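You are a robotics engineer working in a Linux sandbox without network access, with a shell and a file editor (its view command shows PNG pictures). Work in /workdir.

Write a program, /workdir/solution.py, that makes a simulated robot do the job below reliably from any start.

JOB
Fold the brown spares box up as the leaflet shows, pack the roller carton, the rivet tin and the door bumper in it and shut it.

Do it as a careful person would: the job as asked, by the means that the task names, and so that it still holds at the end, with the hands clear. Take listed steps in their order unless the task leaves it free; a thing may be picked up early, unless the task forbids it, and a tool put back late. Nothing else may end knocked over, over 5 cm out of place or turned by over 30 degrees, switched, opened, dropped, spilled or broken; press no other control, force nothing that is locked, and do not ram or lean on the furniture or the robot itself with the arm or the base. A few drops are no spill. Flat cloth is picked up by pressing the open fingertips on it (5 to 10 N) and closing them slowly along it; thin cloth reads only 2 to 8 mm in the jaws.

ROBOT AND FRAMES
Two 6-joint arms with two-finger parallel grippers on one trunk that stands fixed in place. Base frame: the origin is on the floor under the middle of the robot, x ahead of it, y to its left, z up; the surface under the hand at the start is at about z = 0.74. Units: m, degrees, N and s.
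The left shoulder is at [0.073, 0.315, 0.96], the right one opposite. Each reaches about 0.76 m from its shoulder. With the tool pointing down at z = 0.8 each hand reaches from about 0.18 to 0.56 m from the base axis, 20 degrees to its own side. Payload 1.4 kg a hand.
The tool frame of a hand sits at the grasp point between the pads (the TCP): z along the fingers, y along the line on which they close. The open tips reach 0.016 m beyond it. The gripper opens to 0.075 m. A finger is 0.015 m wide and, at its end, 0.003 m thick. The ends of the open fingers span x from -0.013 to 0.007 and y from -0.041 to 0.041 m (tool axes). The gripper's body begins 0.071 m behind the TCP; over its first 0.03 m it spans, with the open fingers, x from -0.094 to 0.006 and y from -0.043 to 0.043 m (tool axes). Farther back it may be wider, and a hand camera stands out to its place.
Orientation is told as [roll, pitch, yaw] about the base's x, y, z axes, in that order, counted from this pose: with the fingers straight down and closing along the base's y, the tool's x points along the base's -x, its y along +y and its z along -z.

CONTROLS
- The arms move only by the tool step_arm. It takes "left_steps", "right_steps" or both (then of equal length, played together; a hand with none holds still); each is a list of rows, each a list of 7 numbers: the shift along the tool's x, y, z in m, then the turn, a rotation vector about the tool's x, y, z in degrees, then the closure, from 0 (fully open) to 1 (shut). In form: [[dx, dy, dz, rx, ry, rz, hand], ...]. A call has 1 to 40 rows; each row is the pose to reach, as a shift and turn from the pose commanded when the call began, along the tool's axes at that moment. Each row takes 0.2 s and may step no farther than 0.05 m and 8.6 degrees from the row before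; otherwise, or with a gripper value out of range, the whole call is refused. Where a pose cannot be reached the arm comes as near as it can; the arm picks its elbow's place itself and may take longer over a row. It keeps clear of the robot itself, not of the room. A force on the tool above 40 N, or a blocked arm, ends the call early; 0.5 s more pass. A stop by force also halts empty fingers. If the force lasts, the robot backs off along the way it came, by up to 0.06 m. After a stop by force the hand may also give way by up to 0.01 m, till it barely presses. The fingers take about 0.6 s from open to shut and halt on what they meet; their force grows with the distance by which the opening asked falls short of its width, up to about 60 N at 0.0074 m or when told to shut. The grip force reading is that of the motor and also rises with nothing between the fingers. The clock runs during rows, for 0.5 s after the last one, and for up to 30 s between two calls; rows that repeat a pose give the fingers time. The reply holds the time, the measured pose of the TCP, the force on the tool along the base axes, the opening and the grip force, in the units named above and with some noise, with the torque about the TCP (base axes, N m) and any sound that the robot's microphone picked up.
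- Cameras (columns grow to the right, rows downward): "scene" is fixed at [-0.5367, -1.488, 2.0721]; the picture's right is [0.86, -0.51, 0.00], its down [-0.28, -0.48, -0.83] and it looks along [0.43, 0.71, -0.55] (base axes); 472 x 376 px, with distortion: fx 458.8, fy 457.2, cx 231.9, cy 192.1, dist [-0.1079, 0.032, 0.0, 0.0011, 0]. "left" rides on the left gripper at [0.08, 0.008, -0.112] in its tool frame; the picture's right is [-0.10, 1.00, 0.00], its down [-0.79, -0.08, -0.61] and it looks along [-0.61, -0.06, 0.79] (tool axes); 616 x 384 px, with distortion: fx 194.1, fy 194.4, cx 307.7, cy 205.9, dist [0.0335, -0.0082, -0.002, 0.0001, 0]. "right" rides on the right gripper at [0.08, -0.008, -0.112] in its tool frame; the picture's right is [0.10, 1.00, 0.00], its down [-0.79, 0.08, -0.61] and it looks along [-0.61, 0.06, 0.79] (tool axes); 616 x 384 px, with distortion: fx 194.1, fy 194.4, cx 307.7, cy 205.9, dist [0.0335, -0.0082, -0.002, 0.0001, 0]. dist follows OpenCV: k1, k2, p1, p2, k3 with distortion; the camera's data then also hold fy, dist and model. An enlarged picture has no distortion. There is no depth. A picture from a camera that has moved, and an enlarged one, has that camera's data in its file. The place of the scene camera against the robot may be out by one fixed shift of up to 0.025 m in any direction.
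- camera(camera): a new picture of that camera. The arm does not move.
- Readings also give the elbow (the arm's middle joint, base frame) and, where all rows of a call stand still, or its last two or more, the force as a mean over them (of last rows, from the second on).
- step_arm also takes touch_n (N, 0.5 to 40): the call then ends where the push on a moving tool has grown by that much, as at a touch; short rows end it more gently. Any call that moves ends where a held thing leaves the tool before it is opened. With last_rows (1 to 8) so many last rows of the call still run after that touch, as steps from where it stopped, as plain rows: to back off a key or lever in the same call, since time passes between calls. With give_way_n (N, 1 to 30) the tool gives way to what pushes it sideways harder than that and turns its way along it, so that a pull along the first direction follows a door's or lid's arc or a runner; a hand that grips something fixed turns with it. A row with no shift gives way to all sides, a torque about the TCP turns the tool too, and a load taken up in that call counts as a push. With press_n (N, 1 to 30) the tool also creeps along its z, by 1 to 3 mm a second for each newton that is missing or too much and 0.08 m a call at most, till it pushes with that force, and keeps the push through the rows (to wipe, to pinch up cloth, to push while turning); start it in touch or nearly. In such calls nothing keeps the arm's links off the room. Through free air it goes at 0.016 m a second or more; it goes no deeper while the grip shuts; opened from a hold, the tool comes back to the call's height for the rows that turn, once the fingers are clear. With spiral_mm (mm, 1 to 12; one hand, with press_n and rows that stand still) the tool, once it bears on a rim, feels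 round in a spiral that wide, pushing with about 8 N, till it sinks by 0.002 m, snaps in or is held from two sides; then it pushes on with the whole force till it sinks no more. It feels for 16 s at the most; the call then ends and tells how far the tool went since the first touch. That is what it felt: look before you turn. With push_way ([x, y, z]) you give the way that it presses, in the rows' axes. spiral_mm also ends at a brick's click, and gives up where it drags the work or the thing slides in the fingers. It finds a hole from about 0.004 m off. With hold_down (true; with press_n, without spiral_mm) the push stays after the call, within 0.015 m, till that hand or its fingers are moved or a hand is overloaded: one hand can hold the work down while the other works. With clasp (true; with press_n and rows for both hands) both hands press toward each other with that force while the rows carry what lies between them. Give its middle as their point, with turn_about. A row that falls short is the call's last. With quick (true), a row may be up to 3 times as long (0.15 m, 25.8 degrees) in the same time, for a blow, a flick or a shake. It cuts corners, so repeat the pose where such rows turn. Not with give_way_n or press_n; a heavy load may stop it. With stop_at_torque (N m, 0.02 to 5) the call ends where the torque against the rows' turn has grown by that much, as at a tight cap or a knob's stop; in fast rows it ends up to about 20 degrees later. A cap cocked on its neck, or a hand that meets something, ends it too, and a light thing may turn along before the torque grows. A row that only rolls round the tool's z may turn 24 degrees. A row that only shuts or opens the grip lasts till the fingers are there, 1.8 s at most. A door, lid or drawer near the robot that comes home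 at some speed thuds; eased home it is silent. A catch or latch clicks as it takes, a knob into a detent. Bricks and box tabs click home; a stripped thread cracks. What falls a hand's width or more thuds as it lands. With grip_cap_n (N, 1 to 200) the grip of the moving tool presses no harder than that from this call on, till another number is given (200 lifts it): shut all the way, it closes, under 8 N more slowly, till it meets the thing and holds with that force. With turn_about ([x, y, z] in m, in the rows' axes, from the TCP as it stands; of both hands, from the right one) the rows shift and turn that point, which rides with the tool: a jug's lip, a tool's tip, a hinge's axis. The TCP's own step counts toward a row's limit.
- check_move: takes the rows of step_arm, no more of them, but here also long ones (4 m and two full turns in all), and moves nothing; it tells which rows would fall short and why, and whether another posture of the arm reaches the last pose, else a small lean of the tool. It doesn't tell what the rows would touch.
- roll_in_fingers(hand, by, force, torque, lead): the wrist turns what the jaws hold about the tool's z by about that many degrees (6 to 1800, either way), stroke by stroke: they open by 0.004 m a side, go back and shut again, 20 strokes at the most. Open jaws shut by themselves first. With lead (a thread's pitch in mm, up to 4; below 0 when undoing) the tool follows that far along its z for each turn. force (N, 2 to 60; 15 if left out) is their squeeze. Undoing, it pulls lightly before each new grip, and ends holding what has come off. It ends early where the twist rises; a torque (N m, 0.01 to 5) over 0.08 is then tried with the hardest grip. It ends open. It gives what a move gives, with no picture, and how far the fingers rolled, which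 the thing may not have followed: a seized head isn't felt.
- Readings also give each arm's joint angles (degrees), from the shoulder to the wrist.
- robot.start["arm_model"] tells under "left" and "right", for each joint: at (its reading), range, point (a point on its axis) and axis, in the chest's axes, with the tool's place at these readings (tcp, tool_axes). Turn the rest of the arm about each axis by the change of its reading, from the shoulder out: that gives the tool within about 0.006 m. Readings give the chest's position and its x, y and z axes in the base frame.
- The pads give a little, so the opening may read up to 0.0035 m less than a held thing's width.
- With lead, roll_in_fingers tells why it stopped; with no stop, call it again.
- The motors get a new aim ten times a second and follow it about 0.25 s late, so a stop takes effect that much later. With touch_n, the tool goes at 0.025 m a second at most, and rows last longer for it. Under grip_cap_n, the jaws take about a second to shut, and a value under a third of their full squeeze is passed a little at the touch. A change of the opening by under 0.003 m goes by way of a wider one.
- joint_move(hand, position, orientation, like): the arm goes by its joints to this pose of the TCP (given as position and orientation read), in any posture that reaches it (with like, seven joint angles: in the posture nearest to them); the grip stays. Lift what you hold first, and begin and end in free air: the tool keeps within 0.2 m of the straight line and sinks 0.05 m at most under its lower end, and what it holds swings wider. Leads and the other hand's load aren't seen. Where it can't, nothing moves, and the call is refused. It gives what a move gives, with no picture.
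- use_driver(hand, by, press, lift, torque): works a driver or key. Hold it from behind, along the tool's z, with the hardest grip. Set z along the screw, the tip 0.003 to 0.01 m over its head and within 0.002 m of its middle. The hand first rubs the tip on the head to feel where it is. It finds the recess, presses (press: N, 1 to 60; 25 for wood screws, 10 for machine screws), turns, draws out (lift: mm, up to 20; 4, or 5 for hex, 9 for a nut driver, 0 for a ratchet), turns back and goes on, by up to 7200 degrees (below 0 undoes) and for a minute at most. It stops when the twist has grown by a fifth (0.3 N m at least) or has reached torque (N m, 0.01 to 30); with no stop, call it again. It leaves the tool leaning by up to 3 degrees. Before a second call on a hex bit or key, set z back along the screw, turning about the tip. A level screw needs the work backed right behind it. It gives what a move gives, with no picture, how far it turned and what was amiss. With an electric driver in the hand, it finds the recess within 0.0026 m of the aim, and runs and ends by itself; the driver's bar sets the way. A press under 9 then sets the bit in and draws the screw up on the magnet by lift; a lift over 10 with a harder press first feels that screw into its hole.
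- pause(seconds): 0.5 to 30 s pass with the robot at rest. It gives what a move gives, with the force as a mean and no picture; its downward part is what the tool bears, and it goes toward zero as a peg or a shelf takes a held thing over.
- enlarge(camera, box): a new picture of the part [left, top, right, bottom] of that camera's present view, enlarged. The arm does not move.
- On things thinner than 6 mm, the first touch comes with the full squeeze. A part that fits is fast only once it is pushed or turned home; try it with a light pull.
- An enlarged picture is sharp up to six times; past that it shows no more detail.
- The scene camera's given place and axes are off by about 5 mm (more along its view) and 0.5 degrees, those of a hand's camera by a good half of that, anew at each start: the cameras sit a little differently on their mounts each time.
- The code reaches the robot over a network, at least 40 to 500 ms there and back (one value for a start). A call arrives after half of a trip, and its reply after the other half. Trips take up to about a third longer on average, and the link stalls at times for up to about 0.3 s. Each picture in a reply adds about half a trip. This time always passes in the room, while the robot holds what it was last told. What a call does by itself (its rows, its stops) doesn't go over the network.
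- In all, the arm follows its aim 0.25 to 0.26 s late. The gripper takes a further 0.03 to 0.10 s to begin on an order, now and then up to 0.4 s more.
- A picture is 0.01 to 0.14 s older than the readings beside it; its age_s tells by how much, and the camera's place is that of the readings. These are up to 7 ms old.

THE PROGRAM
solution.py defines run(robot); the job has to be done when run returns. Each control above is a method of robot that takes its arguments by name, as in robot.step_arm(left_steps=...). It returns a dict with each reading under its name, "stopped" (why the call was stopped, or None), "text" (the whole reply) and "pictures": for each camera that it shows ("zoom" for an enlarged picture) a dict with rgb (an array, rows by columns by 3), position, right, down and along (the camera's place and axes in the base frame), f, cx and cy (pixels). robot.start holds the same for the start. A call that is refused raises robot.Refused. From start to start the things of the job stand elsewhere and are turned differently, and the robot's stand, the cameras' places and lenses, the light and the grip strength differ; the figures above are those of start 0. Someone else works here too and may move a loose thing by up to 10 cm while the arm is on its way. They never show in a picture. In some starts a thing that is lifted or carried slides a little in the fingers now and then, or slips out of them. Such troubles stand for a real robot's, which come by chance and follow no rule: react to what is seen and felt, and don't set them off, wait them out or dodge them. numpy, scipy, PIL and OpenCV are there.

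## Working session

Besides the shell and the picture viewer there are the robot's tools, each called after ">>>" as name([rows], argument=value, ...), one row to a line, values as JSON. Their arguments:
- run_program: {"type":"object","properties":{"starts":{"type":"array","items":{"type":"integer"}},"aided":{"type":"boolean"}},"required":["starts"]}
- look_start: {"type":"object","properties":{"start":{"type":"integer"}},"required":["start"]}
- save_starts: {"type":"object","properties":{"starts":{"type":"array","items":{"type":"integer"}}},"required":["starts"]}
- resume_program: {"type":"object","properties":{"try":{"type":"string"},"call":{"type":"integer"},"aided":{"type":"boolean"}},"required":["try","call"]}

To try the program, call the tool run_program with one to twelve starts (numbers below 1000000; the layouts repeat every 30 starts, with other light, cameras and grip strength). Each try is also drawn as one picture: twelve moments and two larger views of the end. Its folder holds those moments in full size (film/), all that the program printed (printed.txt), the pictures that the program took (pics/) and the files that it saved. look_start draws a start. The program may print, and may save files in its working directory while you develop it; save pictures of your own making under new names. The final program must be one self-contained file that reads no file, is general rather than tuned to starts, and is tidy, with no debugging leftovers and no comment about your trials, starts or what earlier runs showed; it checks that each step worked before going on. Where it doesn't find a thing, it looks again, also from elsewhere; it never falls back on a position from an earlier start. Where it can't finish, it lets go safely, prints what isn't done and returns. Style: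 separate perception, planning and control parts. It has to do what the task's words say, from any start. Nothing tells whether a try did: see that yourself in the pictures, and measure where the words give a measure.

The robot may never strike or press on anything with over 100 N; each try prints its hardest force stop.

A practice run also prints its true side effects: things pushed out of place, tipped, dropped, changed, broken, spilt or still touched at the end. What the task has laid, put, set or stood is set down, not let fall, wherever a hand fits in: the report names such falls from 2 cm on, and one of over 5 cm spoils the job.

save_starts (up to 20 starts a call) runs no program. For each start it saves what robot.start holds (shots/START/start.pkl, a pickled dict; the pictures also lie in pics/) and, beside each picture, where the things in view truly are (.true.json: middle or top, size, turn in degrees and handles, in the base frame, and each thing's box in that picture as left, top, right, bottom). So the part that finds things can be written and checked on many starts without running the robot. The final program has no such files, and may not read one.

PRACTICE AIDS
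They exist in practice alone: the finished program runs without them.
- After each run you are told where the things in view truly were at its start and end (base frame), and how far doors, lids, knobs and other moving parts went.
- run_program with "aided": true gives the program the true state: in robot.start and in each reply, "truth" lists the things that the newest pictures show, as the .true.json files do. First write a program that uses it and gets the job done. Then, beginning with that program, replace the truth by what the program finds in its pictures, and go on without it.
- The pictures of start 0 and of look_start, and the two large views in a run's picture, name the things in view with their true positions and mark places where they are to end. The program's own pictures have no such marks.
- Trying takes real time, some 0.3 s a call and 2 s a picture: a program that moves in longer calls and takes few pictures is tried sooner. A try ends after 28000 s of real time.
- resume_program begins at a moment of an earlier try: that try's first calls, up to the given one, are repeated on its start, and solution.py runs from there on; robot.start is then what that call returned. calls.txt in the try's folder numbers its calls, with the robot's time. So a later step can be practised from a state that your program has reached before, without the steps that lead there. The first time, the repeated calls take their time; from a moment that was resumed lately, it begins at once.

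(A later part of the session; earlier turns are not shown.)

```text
truly, at the start (base frame, m): brown spares box middle [0.446, -0.089, 0.741], turned 152.0 degrees; roller carton middle [0.343, 0.204, 0.751], turned 69.0 degrees; brown spares box inside top [0.445, -0.09, 0.743], turned 152.0 degrees; rivet tin middle [0.507, 0.201, 0.75], turned 64.0 degrees; door bumper middle [0.403, -0.511, 0.75], turned 9.0 degrees; brown spares box right side middle [0.341, -0.034, 0.741], turned to 0.0 degrees (shut 90.0, open 0.0); brown spares box right front ear middle [0.389, 0.057, 0.741], turned to -0.0 degrees (shut 90.0, open 0.0); brown spares box right back ear middle [0.293, -0.125, 0.741], turned to 0.0 degrees (shut 90.0, open 0.0); brown spares box right lid wing middle [0.256, -0.22, 0.741], turned to 0.0 degrees (shut 90.0, open 0.0); brown spares box lid middle [0.352, -0.267, 0.741], turned to -0.0 degrees (shut 90.0, open 0.0); brown spares box back wall middle [0.398, -0.18, 0.741], turned to -0.0 degrees (shut 90.0, open 0.0); brown spares box front wall middle [0.494, 0.003, 0.741], turned to -0.0 degrees (shut 90.0, open 0.0); brown spares box wall top middle [0.507, 0.029, 0.741], turned to -0.0 degrees (shut 90.0, open 0.0); brown spares box inner wall middle [0.521, 0.055, 0.741], turned to -0.0 degrees (shut 90.0, open 0.0); brown spares box lid flap middle [0.309, -0.35, 0.741], turned to 0.0 degrees (shut 90.0, open 0.0); brown spares box left lid wing middle [0.445, -0.32, 0.741], turned to 0.0 degrees (shut 90.0, open 0.0)
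truly, at the end (base frame, m): brown spares box wall top middle [0.366, 0.146, 0.795], turned to 82.1 degrees (shut 90.0, open 0.0); brown spares box front wall middle [0.366, 0.149, 0.768], turned to 89.5 degrees (shut 90.0, open 0.0); brown spares box inner wall middle [0.366, 0.142, 0.769], turned to 97.5 degrees (shut 90.0, open 0.0); brown spares box lid flap middle [0.366, 0.137, 0.766], turned to 84.4 degrees (shut 90.0, open 0.0); brown spares box lid middle [0.366, 0.065, 0.791], turned to 94.9 degrees (shut 90.0, open 0.0); brown spares box right side middle [0.274, 0.072, 0.768], turned to 89.7 degrees (shut 90.0, open 0.0); brown spares box right lid wing middle [0.278, 0.067, 0.771], turned to 88.1 degrees (shut 90.0, open 0.0); brown spares box left side middle [0.457, 0.072, 0.768], turned to 89.7 degrees (shut 90.0, open 0.0); grey care caddy middle [0.455, 0.491, 0.756], turned -90.0 degrees; brown spares box back wall middle [0.366, -0.006, 0.768], turned to 87.8 degrees (shut 90.0, open 0.0); leaflet middle [0.705, -0.18, 0.885], turned -93.0 degrees
truly, parts that move: brown spares box right side turns from 90 (shut) to 0 (open) degrees: 0 at the start, 0 to 135.2 on the way, 89.7 at the end; brown spares box right front ear turns from 90 (shut) to 0 (open) degrees: -0 at the start, -1.7 to 134.5 on the way, 89.6 at the end; brown spares box right back ear turns from 90 (shut) to 0 (open) degrees: 0 at the start, -1.7 to 151.8 on the way, 89.8 at the end; brown spares box right lid wing turns from 90 (shut) to 0 (open) degrees: 0 at the start, 0 to 148.7 on the way, 88.1 at the end; brown spares box lid turns from 90 (shut) to 0 (open) degrees: -0 at the start, -1.9 to 94.9 on the way, 94.9 at the end; brown spares box back wall turns from 90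 (shut) to 0 (open) degrees: -0 at the start, -0.7 to 90.5 on the way, 87.8 at the end; brown spares box front wall turns from 90 (shut) to 0 (open) degrees: -0 at the start, -0.2 to 94.8 on the way, 89.5 at the end; brown spares box wall top turns from 90 (shut) to 0 (open) degrees: -0 at the start, -0 to 96.3 on the way, 82.1 at the end
The box is folded, packed and shut.

start 146: the program ran to its end; ended at 1009 s after 344 calls; force stops 0; side effects: none; picture: runs/085_start146/film.png
truly, at the start (base frame, m): brown spares box middle [0.314, -0.112, 0.741], turned 178.0 degrees; roller carton middle [0.38, 0.159, 0.751], turned 49.0 degrees; brown spares box inside top [0.314, -0.113, 0.743], turned 178.0 degrees; rivet tin middle [0.564, 0.236, 0.75], turned 179.0 degrees; door bumper middle [0.345, -0.556, 0.75], turned -97.0 degrees; grey care caddy middle [0.355, 0.541, 0.756], turned -90.0 degrees; brown spares box back wall middle [0.31, -0.215, 0.741], turned to -0.0 degrees (shut 90.0, open 0.0); brown spares box lid middle [0.306, -0.313, 0.741], turned to 0.0 degrees (shut 90.0, open 0.0); brown spares box left back ear middle [0.428, -0.219, 0.741], turned to 0.0 degrees (shut 90.0, open 0.0); brown spares box right back ear middle [0.192, -0.21, 0.741], turned to 0.0 degrees (shut 90.0, open 0.0); brown spares box left lid wing middle [0.413, -0.32, 0.741], turned to 0.0 degrees (shut 90.0, open 0.0); brown spares box right lid wing middle [0.199, -0.312, 0.741], turned to 0.0 degrees (shut 90.0, open 0.0); brown spares box lid flap middle [0.302, -0.406, 0.741], turned to 0.0 degrees (shut 90.0, open 0.0); brown spares box left side middle [0.432, -0.116, 0.741], turned to -0.0 degrees (shut 90.0, open 0.0); brown spares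 box right side middle [0.196, -0.107, 0.741], turned to -0.0 degrees (shut 90.0, open 0.0); leaflet middle [0.602, -0.123, 0.885], turned -91.0 degrees
truly, at the end (base frame, m): brown spares box wall top middle [0.367, 0.151, 0.795], turned to 82.6 degrees (shut 90.0, open 0.0); brown spares box front wall middle [0.367, 0.154, 0.768], turned to 89.5 degrees (shut 90.0, open 0.0); brown spares box inner wall middle [0.367, 0.147, 0.769], turned to 96.6 degrees (shut 90.0, open 0.0); brown spares box lid flap middle [0.367, 0.142, 0.766], turned to 84.9 degrees (shut 90.0, open 0.0); brown spares box lid middle [0.368, 0.07, 0.791], turned to 94.9 degrees (shut 90.0, open 0.0); brown spares box right side middle [0.277, 0.076, 0.768], turned to 89.7 degrees (shut 90.0, open 0.0); brown spares box right lid wing middle [0.281, 0.071, 0.771], turned to 88.1 degrees (shut 90.0, open 0.0); brown spares box left side middle [0.46, 0.079, 0.768], turned to 89.7 degrees (shut 90.0, open 0.0); leaflet middle [0.602, -0.123, 0.885], turned -91.0 degrees; grey care caddy middle [0.355, 0.541, 0.756], turned -90.0 degrees; brown spares box back wall middle [0.37, -0.001, 0.768], turned to 87.8 degrees (shut 90.0, open 0.0)
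truly, parts that move: brown spares box back wall turns from 90 (shut) to 0 (open) degrees: -0 at the start, -0.8 to 90.5 on the way, 87.8 at the end; brown spares box lid turns from 90 (shut) to 0 (open) degrees: 0 at the start, -2 to 94.9 on the way, 94.9 at the end; brown spares box left back ear turns from 90 (shut) to 0 (open) degrees: 0 at the start, -3.5 to 151 on the way, 89.6 at the end; brown spares box right back ear turns from 90 (shut) to 0 (open) degrees: 0 at the start, -4.9 to 151.2 on the way, 89.6 at the end; brown spares box left lid wing turns from 90 (shut) to 0 (open) degrees: 0 at the start, 0 to 131.6 on the way, 88.1 at the end; brown spares box right lid wing turns from 90 (shut) to 0 (open) degrees: 0 at the start, 0 to 148.2 on the way, 88.1 at the end; brown spares box lid flap turns from 90 (shut) to 0 (open) degrees: 0 at the start, -0.5 to 102.2 on the way, 84.9 at the end; brown spares box left side turns from 90 (shut) to 0 (open) degrees: -0 at the start, -0 to 136.3 on the way, 89.7 at the end
The box is folded, packed and shut.

start 147: the program ran to its end; ended at 896 s after 318 calls; force stops 0; side effects: none; picture: runs/085_start147/film.png
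truly, at the start (base frame, m): brown spares box middle [0.32, 0.006, 0.741], turned 174.0 degrees; roller carton middle [0.273, 0.268, 0.751], turned 130.0 degrees; brown spares box inside top [0.32, 0.005, 0.743], turned 174.0 degrees; rivet tin middle [0.463, 0.252, 0.75], turned 6.0 degrees; door bumper middle [0.46, -0.371, 0.75], turned 15.0 degrees; brown spares box back wall middle [0.309, -0.096, 0.741], turned to -0.0 degrees (shut 90.0, open 0.0); brown spares box inner wall middle [0.336, 0.168, 0.741], turned to -0.0 degrees (shut 90.0, open 0.0); brown spares box wall top middle [0.333, 0.139, 0.741], turned to -0.0 degrees (shut 90.0, open 0.0); brown spares box front wall middle [0.33, 0.109, 0.741], turned to -0.0 degrees (shut 90.0, open 0.0); brown spares box lid middle [0.3, -0.194, 0.741], turned to 0.0 degrees (shut 90.0, open 0.0); brown spares box left back ear middle [0.427, -0.107, 0.741], turned to 0.0 degrees (shut 90.0, open 0.0); brown spares box left front ear middle [0.447, 0.097, 0.741], turned to -0.0 degrees (shut 90.0, open 0.0); brown spares box right back ear middle [0.192, -0.084, 0.741], turned to 0.0 degrees (shut 90.0, open 0.0); brown spares box left lid wing middle [0.406, -0.208, 0.741], turned to 0.0 degrees (shut 90.0, open 0.0); brown spares box right lid wing middle [0.193, -0.186, 0.741], turned to 0.0 degrees (shut 90.0, open 0.0); brown spares box right front ear middle [0.213, 0.12, 0.741], turned to -0.0 degrees (shut 90.0, open 0.0)
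truly, at the end (base frame, m): brown spares box wall top middle [0.371, 0.149, 0.795], turned to 81.9 degrees (shut 90.0, open 0.0); brown spares box front wall middle [0.371, 0.153, 0.768], turned to 89.5 degrees (shut 90.0, open 0.0); brown spares box inner wall middle [0.371, 0.145, 0.769], turned to 97.2 degrees (shut 90.0, open 0.0); brown spares box lid flap middle [0.371, 0.141, 0.766], turned to 85.3 degrees (shut 90.0, open 0.0); brown spares box lid middle [0.371, 0.069, 0.791], turned to 94.5 degrees (shut 90.0, open 0.0); brown spares box right side middle [0.28, 0.076, 0.768], turned to 89.7 degrees (shut 90.0, open 0.0); brown spares box right lid wing middle [0.284, 0.071, 0.771], turned to 88.1 degrees (shut 90.0, open 0.0); brown spares box left side middle [0.463, 0.076, 0.768], turned to 89.7 degrees (shut 90.0, open 0.0); brown spares box back wall middle [0.371, -0.002, 0.768], turned to 88.1 degrees (shut 90.0, open 0.0); leaflet middle [0.607, -0.07, 0.885], turned -87.0 degrees; grey care caddy middle [0.355, 0.591, 0.756], turned -90.0 degrees
truly, parts that move: brown spares box back wall turns from 90 (shut) to 0 (open) degrees: -0 at the start, -0.6 to 90.5 on the way, 88.1 at the end; brown spares box inner wall turns from 90 (shut) to 0 (open) degrees: -0 at the start, -0 to 100.8 on the way, 97.2 at the end; brown spares box wall top turns from 90 (shut) to 0 (open) degrees: -0 at the start, -0 to 97.1 on the way, 81.9 at the end; brown spares box front wall turns from 90 (shut) to 0 (open) degrees: -0 at the start, -0.3 to 94.7 on the way, 89.5 at the end; brown spares box lid turns from 90 (shut) to 0 (open) degrees: 0 at the start, -2.8 to 94.5 on the way, 94.5 at the end; brown spares box left back ear turns from 90 (shut) to 0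 (open) degrees: 0 at the start, -4.9 to 151.8 on the way, 90.3 at the end; brown spares box left front ear turns from 90 (shut) to 0 (open) degrees: -0 at the start, -4.9 to 134.4 on the way, 89.6 at the end; brown spares box right back ear turns from 90 (shut) to 0 (open) degrees: 0 at the start, -4 to 150.7 on the way, 90.3 at the end
The box is folded, packed and shut.

start 152: the program ran to its end; ended at 926 s after 337 calls; force stops 0; side effects: none; picture: runs/085_start152/film.png
truly, at the start (base frame, m): brown spares box middle [0.444, -0.064, 0.741], turned 172.0 degrees; roller carton middle [0.407, 0.222, 0.751], turned -109.0 degrees; brown spares box inside top [0.444, -0.066, 0.743], turned 172.0 degrees; rivet tin middle [0.665, 0.037, 0.75], turned 44.0 degrees; door bumper middle [0.418, -0.616, 0.75], turned 154.0 degrees; brown spares box right lid wing middle [0.309, -0.251, 0.741], turned to 0.0 degrees (shut 90.0, open 0.0); brown spares box right back ear middle [0.312, -0.149, 0.741], turned to 0.0 degrees (shut 90.0, open 0.0); brown spares box right front ear middle [0.341, 0.054, 0.741], turned to -0.0 degrees (shut 90.0, open 0.0); brown spares box back wall middle [0.429, -0.166, 0.741], turned to -0.0 degrees (shut 90.0, open 0.0); brown spares box right side middle [0.327, -0.047, 0.741], turned to 0.0 degrees (shut 90.0, open 0.0); brown spares box lid middle [0.415, -0.263, 0.741], turned to 0.0 degrees (shut 90.0, open 0.0); brown spares box lid flap middle [0.402, -0.356, 0.741], turned to 0.0 degrees (shut 90.0, open 0.0); brown spares box front wall middle [0.458, 0.038, 0.741], turned to -0.0 degrees (shut 90.0, open 0.0); brown spares box wall top middle [0.463, 0.068, 0.741], turned to -0.0 degrees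 (shut 90.0, open 0.0); brown spares box inner wall middle [0.467, 0.097, 0.741], turned to -0.0 degrees (shut 90.0, open 0.0); brown spares box left lid wing middle [0.521, -0.282, 0.741], turned to 0.0 degrees (shut 90.0, open 0.0)
truly, at the end (base frame, m): brown spares box wall top middle [0.378, 0.143, 0.795], turned to 80.7 degrees (shut 90.0, open 0.0); brown spares box front wall middle [0.378, 0.146, 0.768], turned to 89.5 degrees (shut 90.0, open 0.0); brown spares box inner wall middle [0.378, 0.139, 0.769], turned to 98.5 degrees (shut 90.0, open 0.0); brown spares box lid flap middle [0.379, 0.135, 0.766], turned to 85.7 degrees (shut 90.0, open 0.0); brown spares box lid middle [0.379, 0.063, 0.791], turned to 94.2 degrees (shut 90.0, open 0.0); brown spares box right side middle [0.288, 0.068, 0.768], turned to 89.7 degrees (shut 90.0, open 0.0); brown spares box right lid wing middle [0.292, 0.064, 0.771], turned to 88.1 degrees (shut 90.0, open 0.0); brown spares box left side middle [0.471, 0.07, 0.768], turned to 89.7 degrees (shut 90.0, open 0.0); grey care caddy middle [0.455, 0.491, 0.756], turned -90.0 degrees; brown spares box back wall middle [0.38, -0.008, 0.768], turned to 88.5 degrees (shut 90.0, open 0.0); leaflet middle [0.696, -0.268, 0.885], turned -93.0 degrees
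truly, parts that move: brown spares box right lid wing turns from 90 (shut) to 0 (open) degrees: 0 at the start, 0 to 147.8 on the way, 88.1 at the end; brown spares box right back ear turns from 90 (shut) to 0 (open) degrees: 0 at the start, -1.9 to 151.7 on the way, 90 at the end; brown spares box right front ear turns from 90 (shut) to 0 (open) degrees: -0 at the start, -1.9 to 134.1 on the way, 89.6 at the end; brown spares box back wall turns from 90 (shut) to 0 (open) degrees: -0 at the start, -0.5 to 90.5 on the way, 88.5 at the end; brown spares box right side turns from 90 (shut) to 0 (open) degrees: 0 at the start, 0 to 135.3 on the way, 89.7 at the end; brown spares box lid turns from 90 (shut) to 0 (open) degrees: 0 at the start, -1.3 to 94.2 on the way, 94.2 at the end; brown spares box lid flap turns from 90 (shut) to 0 (open) degrees: 0 at the start, -1.1 to 109.6 on the way, 85.7 at the end; brown spares box front wall turns from 90 (shut) to 0 (open) degrees: -0 at the start, -0.3 to 95.2 on the way, 89.5 at the end
The box is folded, packed and shut.

start 153: the program ran to its end; ended at 880 s after 334 calls; force stops 0; side effects: none; picture: runs/085_start153/film.png
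truly, at the start (base frame, m): brown spares box middle [0.413, 0.033, 0.741], turned 161.0 degrees; roller carton middle [0.375, 0.374, 0.751], turned -55.0 degrees; brown spares box inside top [0.412, 0.032, 0.743], turned 161.0 degrees; rivet tin middle [0.466, 0.381, 0.75], turned -113.0 degrees; door bumper middle [0.359, -0.356, 0.75], turned -88.0 degrees; brown spares box back wall middle [0.379, -0.065, 0.741], turned to -0.0 degrees (shut 90.0, open 0.0); brown spares box right back ear middle [0.268, -0.026, 0.741], turned to 0.0 degrees (shut 90.0, open 0.0); brown spares box lid middle [0.348, -0.157, 0.741], turned to -0.0 degrees (shut 90.0, open 0.0); brown spares box right lid wing middle [0.245, -0.126, 0.741], turned to 0.0 degrees (shut 90.0, open 0.0); brown spares box right side middle [0.301, 0.071, 0.741], turned to 0.0 degrees (shut 90.0, open 0.0); brown spares box right front ear middle [0.334, 0.168, 0.741], turned to -0.0 degrees (shut 90.0, open 0.0); brown spares box left back ear middle [0.491, -0.102, 0.741], turned to 0.0 degrees (shut 90.0, open 0.0); brown spares box left lid wing middle [0.448, -0.195, 0.741], turned to 0.0 degrees (shut 90.0, open 0.0); brown spares box lid flap middle [0.317, -0.246, 0.741], turned to 0.0 degrees (shut 90.0, open 0.0); brown spares box left side middle [0.524, -0.005, 0.741], turned to 0.0 degrees (shut 90.0, open 0.0); brown spares box front wall middle [0.446, 0.131, 0.741], turned to -0.0 degrees (shut 90.0, open 0.0)
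truly, at the end (base frame, m): brown spares box wall top middle [0.373, 0.147, 0.795], turned to 81.6 degrees (shut 90.0, open 0.0); brown spares box front wall middle [0.373, 0.151, 0.768], turned to 89.5 degrees (shut 90.0, open 0.0); brown spares box inner wall middle [0.373, 0.144, 0.769], turned to 97.7 degrees (shut 90.0, open 0.0); brown spares box lid flap middle [0.373, 0.14, 0.766], turned to 87.0 degrees (shut 90.0, open 0.0); brown spares box lid middle [0.373, 0.069, 0.791], turned to 93.0 degrees (shut 90.0, open 0.0); brown spares box right lid wing middle [0.286, 0.071, 0.771], turned to 88.1 degrees (shut 90.0, open 0.0); brown spares box right side middle [0.282, 0.074, 0.768], turned to 89.6 degrees (shut 90.0, open 0.0); brown spares box left side middle [0.465, 0.074, 0.768], turned to 89.6 degrees (shut 90.0, open 0.0); brown spares box back wall middle [0.374, -0.003, 0.768], turned to 89.7 degrees (shut 90.0, open 0.0); strike plunger middle [0.325, -0.595, 0.745], turned -87.0 degrees; drive hub middle [0.328, -0.645, 0.748], turned -95.0 degrees; leaflet middle [0.656, -0.046, 0.885], turned -92.0 degrees; detent block middle [0.395, -0.67, 0.747], turned -86.0 degrees
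truly, parts that move: brown spares box back wall turns from 90 (shut) to 0 (open) degrees: -0 at the start, -1.2 to 90.5 on the way, 89.7 at the end; brown spares box right back ear turns from 90 (shut) to 0 (open) degrees: 0 at the start, -5.8 to 151.9 on the way, 89.6 at the end; brown spares box lid turns from 90 (shut) to 0 (open) degrees: -0 at the start, -1.8 to 93 on the way, 93 at the end; brown spares box right lid wing turns from 90 (shut) to 0 (open) degrees: 0 at the start, 0 to 148.6 on the way, 88.1 at the end; brown spares box right side turns from 90 (shut) to 0 (open) degrees: 0 at the start, 0 to 137.5 on the way, 89.6 at the end; brown spares box right front ear turns from 90 (shut) to 0 (open) degrees: -0 at the start, -5.8 to 134.9 on the way, 89.6 at the end; brown spares box left back ear turns from 90 (shut) to 0 (open) degrees: 0 at the start, -6.5 to 150.5 on the way, 89.6 at the end; brown spares box left lid wing turns from 90 (shut) to 0 (open) degrees: 0 at the start, 0 to 125.2 on the way, 88.1 at the end
The box is folded, packed and shut.

start 155: the program ran to its end; ended at 1022 s after 349 calls; force stops 0; side effects: none; picture: runs/085_start155/film.png
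truly, at the start (base frame, m): brown spares box middle [0.453, -0.031, 0.741], turned 141.0 degrees; roller carton middle [0.523, 0.22, 0.751], turned -154.0 degrees; brown spares box inside top [0.452, -0.032, 0.743], turned 141.0 degrees; rivet tin middle [0.48, 0.32, 0.75], turned -148.0 degrees; door bumper middle [0.534, -0.344, 0.75], turned 108.0 degrees; grey care caddy middle [0.455, 0.591, 0.756], turned -90.0 degrees; brown spares box lid middle [0.326, -0.186, 0.741], turned to -0.0 degrees (shut 90.0, open 0.0); brown spares box right lid wing middle [0.241, -0.121, 0.741], turned to 0.0 degrees (shut 90.0, open 0.0); brown spares box back wall middle [0.388, -0.111, 0.741], turned to 0.0 degrees (shut 90.0, open 0.0); brown spares box right back ear middle [0.297, -0.035, 0.741], turned to 0.0 degrees (shut 90.0, open 0.0); brown spares box lid flap middle [0.266, -0.259, 0.741], turned to -0.0 degrees (shut 90.0, open 0.0); brown spares box left lid wing middle [0.407, -0.257, 0.741], turned to 0.0 degrees (shut 90.0, open 0.0); brown spares box left back ear middle [0.48, -0.185, 0.741], turned to 0.0 degrees (shut 90.0, open 0.0); brown spares box right side middle [0.362, 0.044, 0.741], turned to -0.0 degrees (shut 90.0, open 0.0); brown spares box left side middle [0.545, -0.106, 0.741], turned to -0.0 degrees (shut 90.0, open 0.0); brown spares box front wall middle [0.519, 0.049, 0.742], turned to -0.0 degrees (shut 90.0, open 0.0)
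truly, at the end (base frame, m): brown spares box wall top middle [0.373, 0.152, 0.795], turned to 80.4 degrees (shut 90.0, open 0.0); brown spares box front wall middle [0.373, 0.155, 0.768], turned to 89.5 degrees (shut 90.0, open 0.0); brown spares box inner wall middle [0.373, 0.148, 0.77], turned to 98.7 degrees (shut 90.0, open 0.0); brown spares box lid flap middle [0.373, 0.144, 0.766], turned to 86.5 degrees (shut 90.0, open 0.0); brown spares box lid middle [0.375, 0.072, 0.791], turned to 93.5 degrees (shut 90.0, open 0.0); brown spares box right side middle [0.283, 0.076, 0.768], turned to 89.6 degrees (shut 90.0, open 0.0); brown spares box right lid wing middle [0.287, 0.073, 0.771], turned to 88.1 degrees (shut 90.0, open 0.0); brown spares box left side middle [0.466, 0.08, 0.768], turned to 89.6 degrees (shut 90.0, open 0.0); brown spares box back wall middle [0.376, 0.001, 0.768], turned to 89.1 degrees (shut 90.0, open 0.0); grey care caddy middle [0.455, 0.591, 0.756], turned -90.0 degrees
truly, parts that move: brown spares box lid turns from 90 (shut) to 0 (open) degrees: -0 at the start, -1.6 to 93.5 on the way, 93.5 at the end; brown spares box right lid wing turns from 90 (shut) to 0 (open) degrees: 0 at the start, 0 to 148 on the way, 88.1 at the end; brown spares box back wall turns from 90 (shut) to 0 (open) degrees: 0 at the start, -0.8 to 90.5 on the way, 89.1 at the end; brown spares box right back ear turns from 90 (shut) to 0 (open) degrees: 0 at the start, -0.9 to 151.2 on the way, 90.1 at the end; brown spares box lid flap turns from 90 (shut) to 0 (open) degrees: -0 at the start, -2.3 to 101.9 on the way, 86.5 at the end; brown spares box left lid wing turns from 90 (shut) to 0 (open) degrees: 0 at the start, 0 to 131.1 on the way,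 88.1 at the end; brown spares box left back ear turns from 90 (shut) to 0 (open) degrees: 0 at the start, -3.6 to 149.4 on the way, 90.1 at the end; brown spares box right side turns from 90 (shut) to 0 (open) degrees: -0 at the start, -0 to 134.7 on the way, 89.6 at the end
The box is folded, packed and shut.
```

```bash
cd /workdir && cmp solution.py old/solution_085.py && echo same && python t_end.py 085 && ls -la pics/end.png
```

```text
same
-rw-r--r-- 1 agent agent 1575883 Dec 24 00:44 pics/end.png
```

View /workdir/pics/end.png

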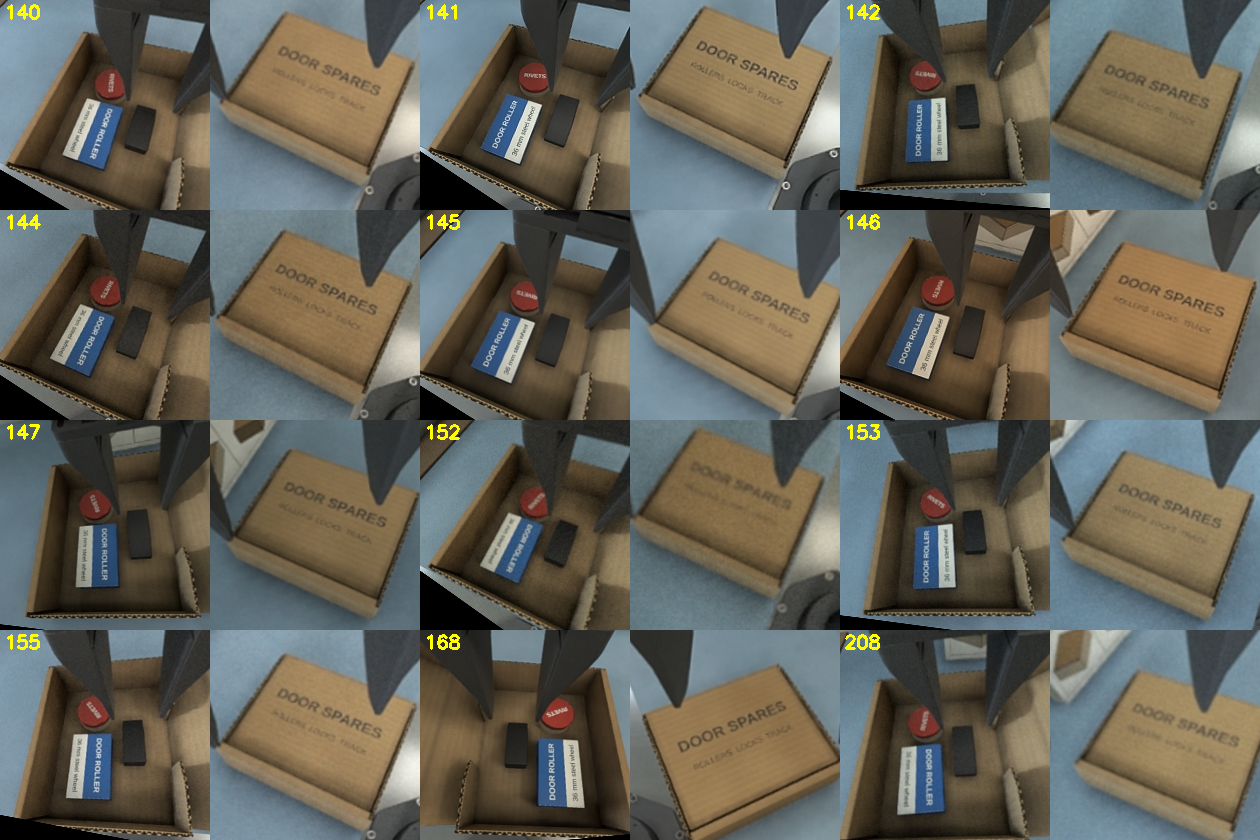

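```bash
cd /workdir && cat t_end.py && ls && grep -n -i -E "open\(|imwrite|pickle|truth|debug|start [0-9]+|trial|run 0" solution.py | head -20
```

```text
"""python t_end.py RUNPREFIX : montage of the last picture before shutting and the last picture (pics/end.png)"""
import sys,glob,json,re,cv2,numpy as np
def crop(f,P,half=.135,size=210):
    c=json.load(open(f[:-4]+'.json'));im=cv2.imread(f)
    p=np.array(c['position']);R=np.array([c['right'],c['down'],c['along']]);d=P-p;dist=np.linalg.norm(d);a=d/dist
    r=np.cross(a,[0,0,1.]) if abs(a[2])<.9 else np.cross(a,[1.,0,0]);r/=np.linalg.norm(r);dn=np.cross(a,r)
    u=np.linspace(-half,half,size)/dist;rays=a+u[None,:,None]*r+u[:,None,None]*dn;q=rays@R.T
    x,y=q[...,0]/q[...,2],q[...,1]/q[...,2];r2=x*x+y*y;k=c['dist'];s=1+k[0]*r2+k[1]*r2*r2
    return cv2.remap(im,(c['f']*x*s+c['cx']).astype('f4'),(c['f']*y*s+c['cy']).astype('f4'),cv2.INTER_CUBIC)
tiles=[]
for run in sorted(glob.glob(f'runs/{sys.argv[1]}*')):
    if 'packed and shut' not in open(run+'/printed.txt').read():continue
    fs=sorted(glob.glob(run+'/pics/*.png'),key=lambda f:int(f.split('/')[-1].split('_')[0]));n=int(run.split('start')[1]);m=n%30==18
    hand='right' if m else 'left';hs=[hand in f.split('/')[-1] for f in fs]
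    i=max(i for i in range(2,len(fs)-1) if hs[i] and hs[i-1] and hs[i+1])
    P=np.array([.378,-.075 if m else .075,.76])
    t=np.hstack([crop(fs[i],P),crop(fs[-2],P)]);cv2.putText(t,str(n),(4,18),0,.6,(0,255,255),2);tiles.append(t)
while len(tiles)%3:tiles.append(tiles[0]*0)
cv2.imwrite('pics/end.png',np.vstack([np.hstack(tiles[i:i+3]) for i in range(0,len(tiles),3)]))
__pycache__
build.py
d1.txt
d2.txt
dev.py
dry.py
exp.py
feet.pkl
lg.sh
log.txt
mont.py
old
pics
runs
shots
solution.py
src
start0
stub.sh
sub.py
survey.py
t_arm.py
t_arm2.py
t_att.py
t_b.py
t_b2.py
t_c.py
t_c2.py
t_end.py
t_feet.py
t_fit.py
t_flap.py
t_flap2.py
t_front.py
t_gap.py
t_label.py
t_lay.py
t_mc.py
t_near.py
t_pair.py
t_pic.py
t_pinch.py
t_pinch2.py
t_pinch3.py
t_pinch4.py
t_plat.py
t_rec.py
t_rec2.py
t_room.py
t_s2.py
t_s3.py
t_see.py
t_thing.py
t_things.py
t_w.py
t_why.py
t_wing.py
t_wing2.py
tb.sh
tc.sh
tf.sh
tr.sh
1728:            self.open(step.opening).line(step.tool, step.speed, step.push).wait(round(step.dwell / ROW))
1752:    def open(self, width):
1884:                        arm.open(opening).wait(2)
1888:                            arm.open(opening).swing(joints)
1979:                        arm.open(arm.opening + 15 * MM).line(arm.aim).wait(4).lift(0.08, way)
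```

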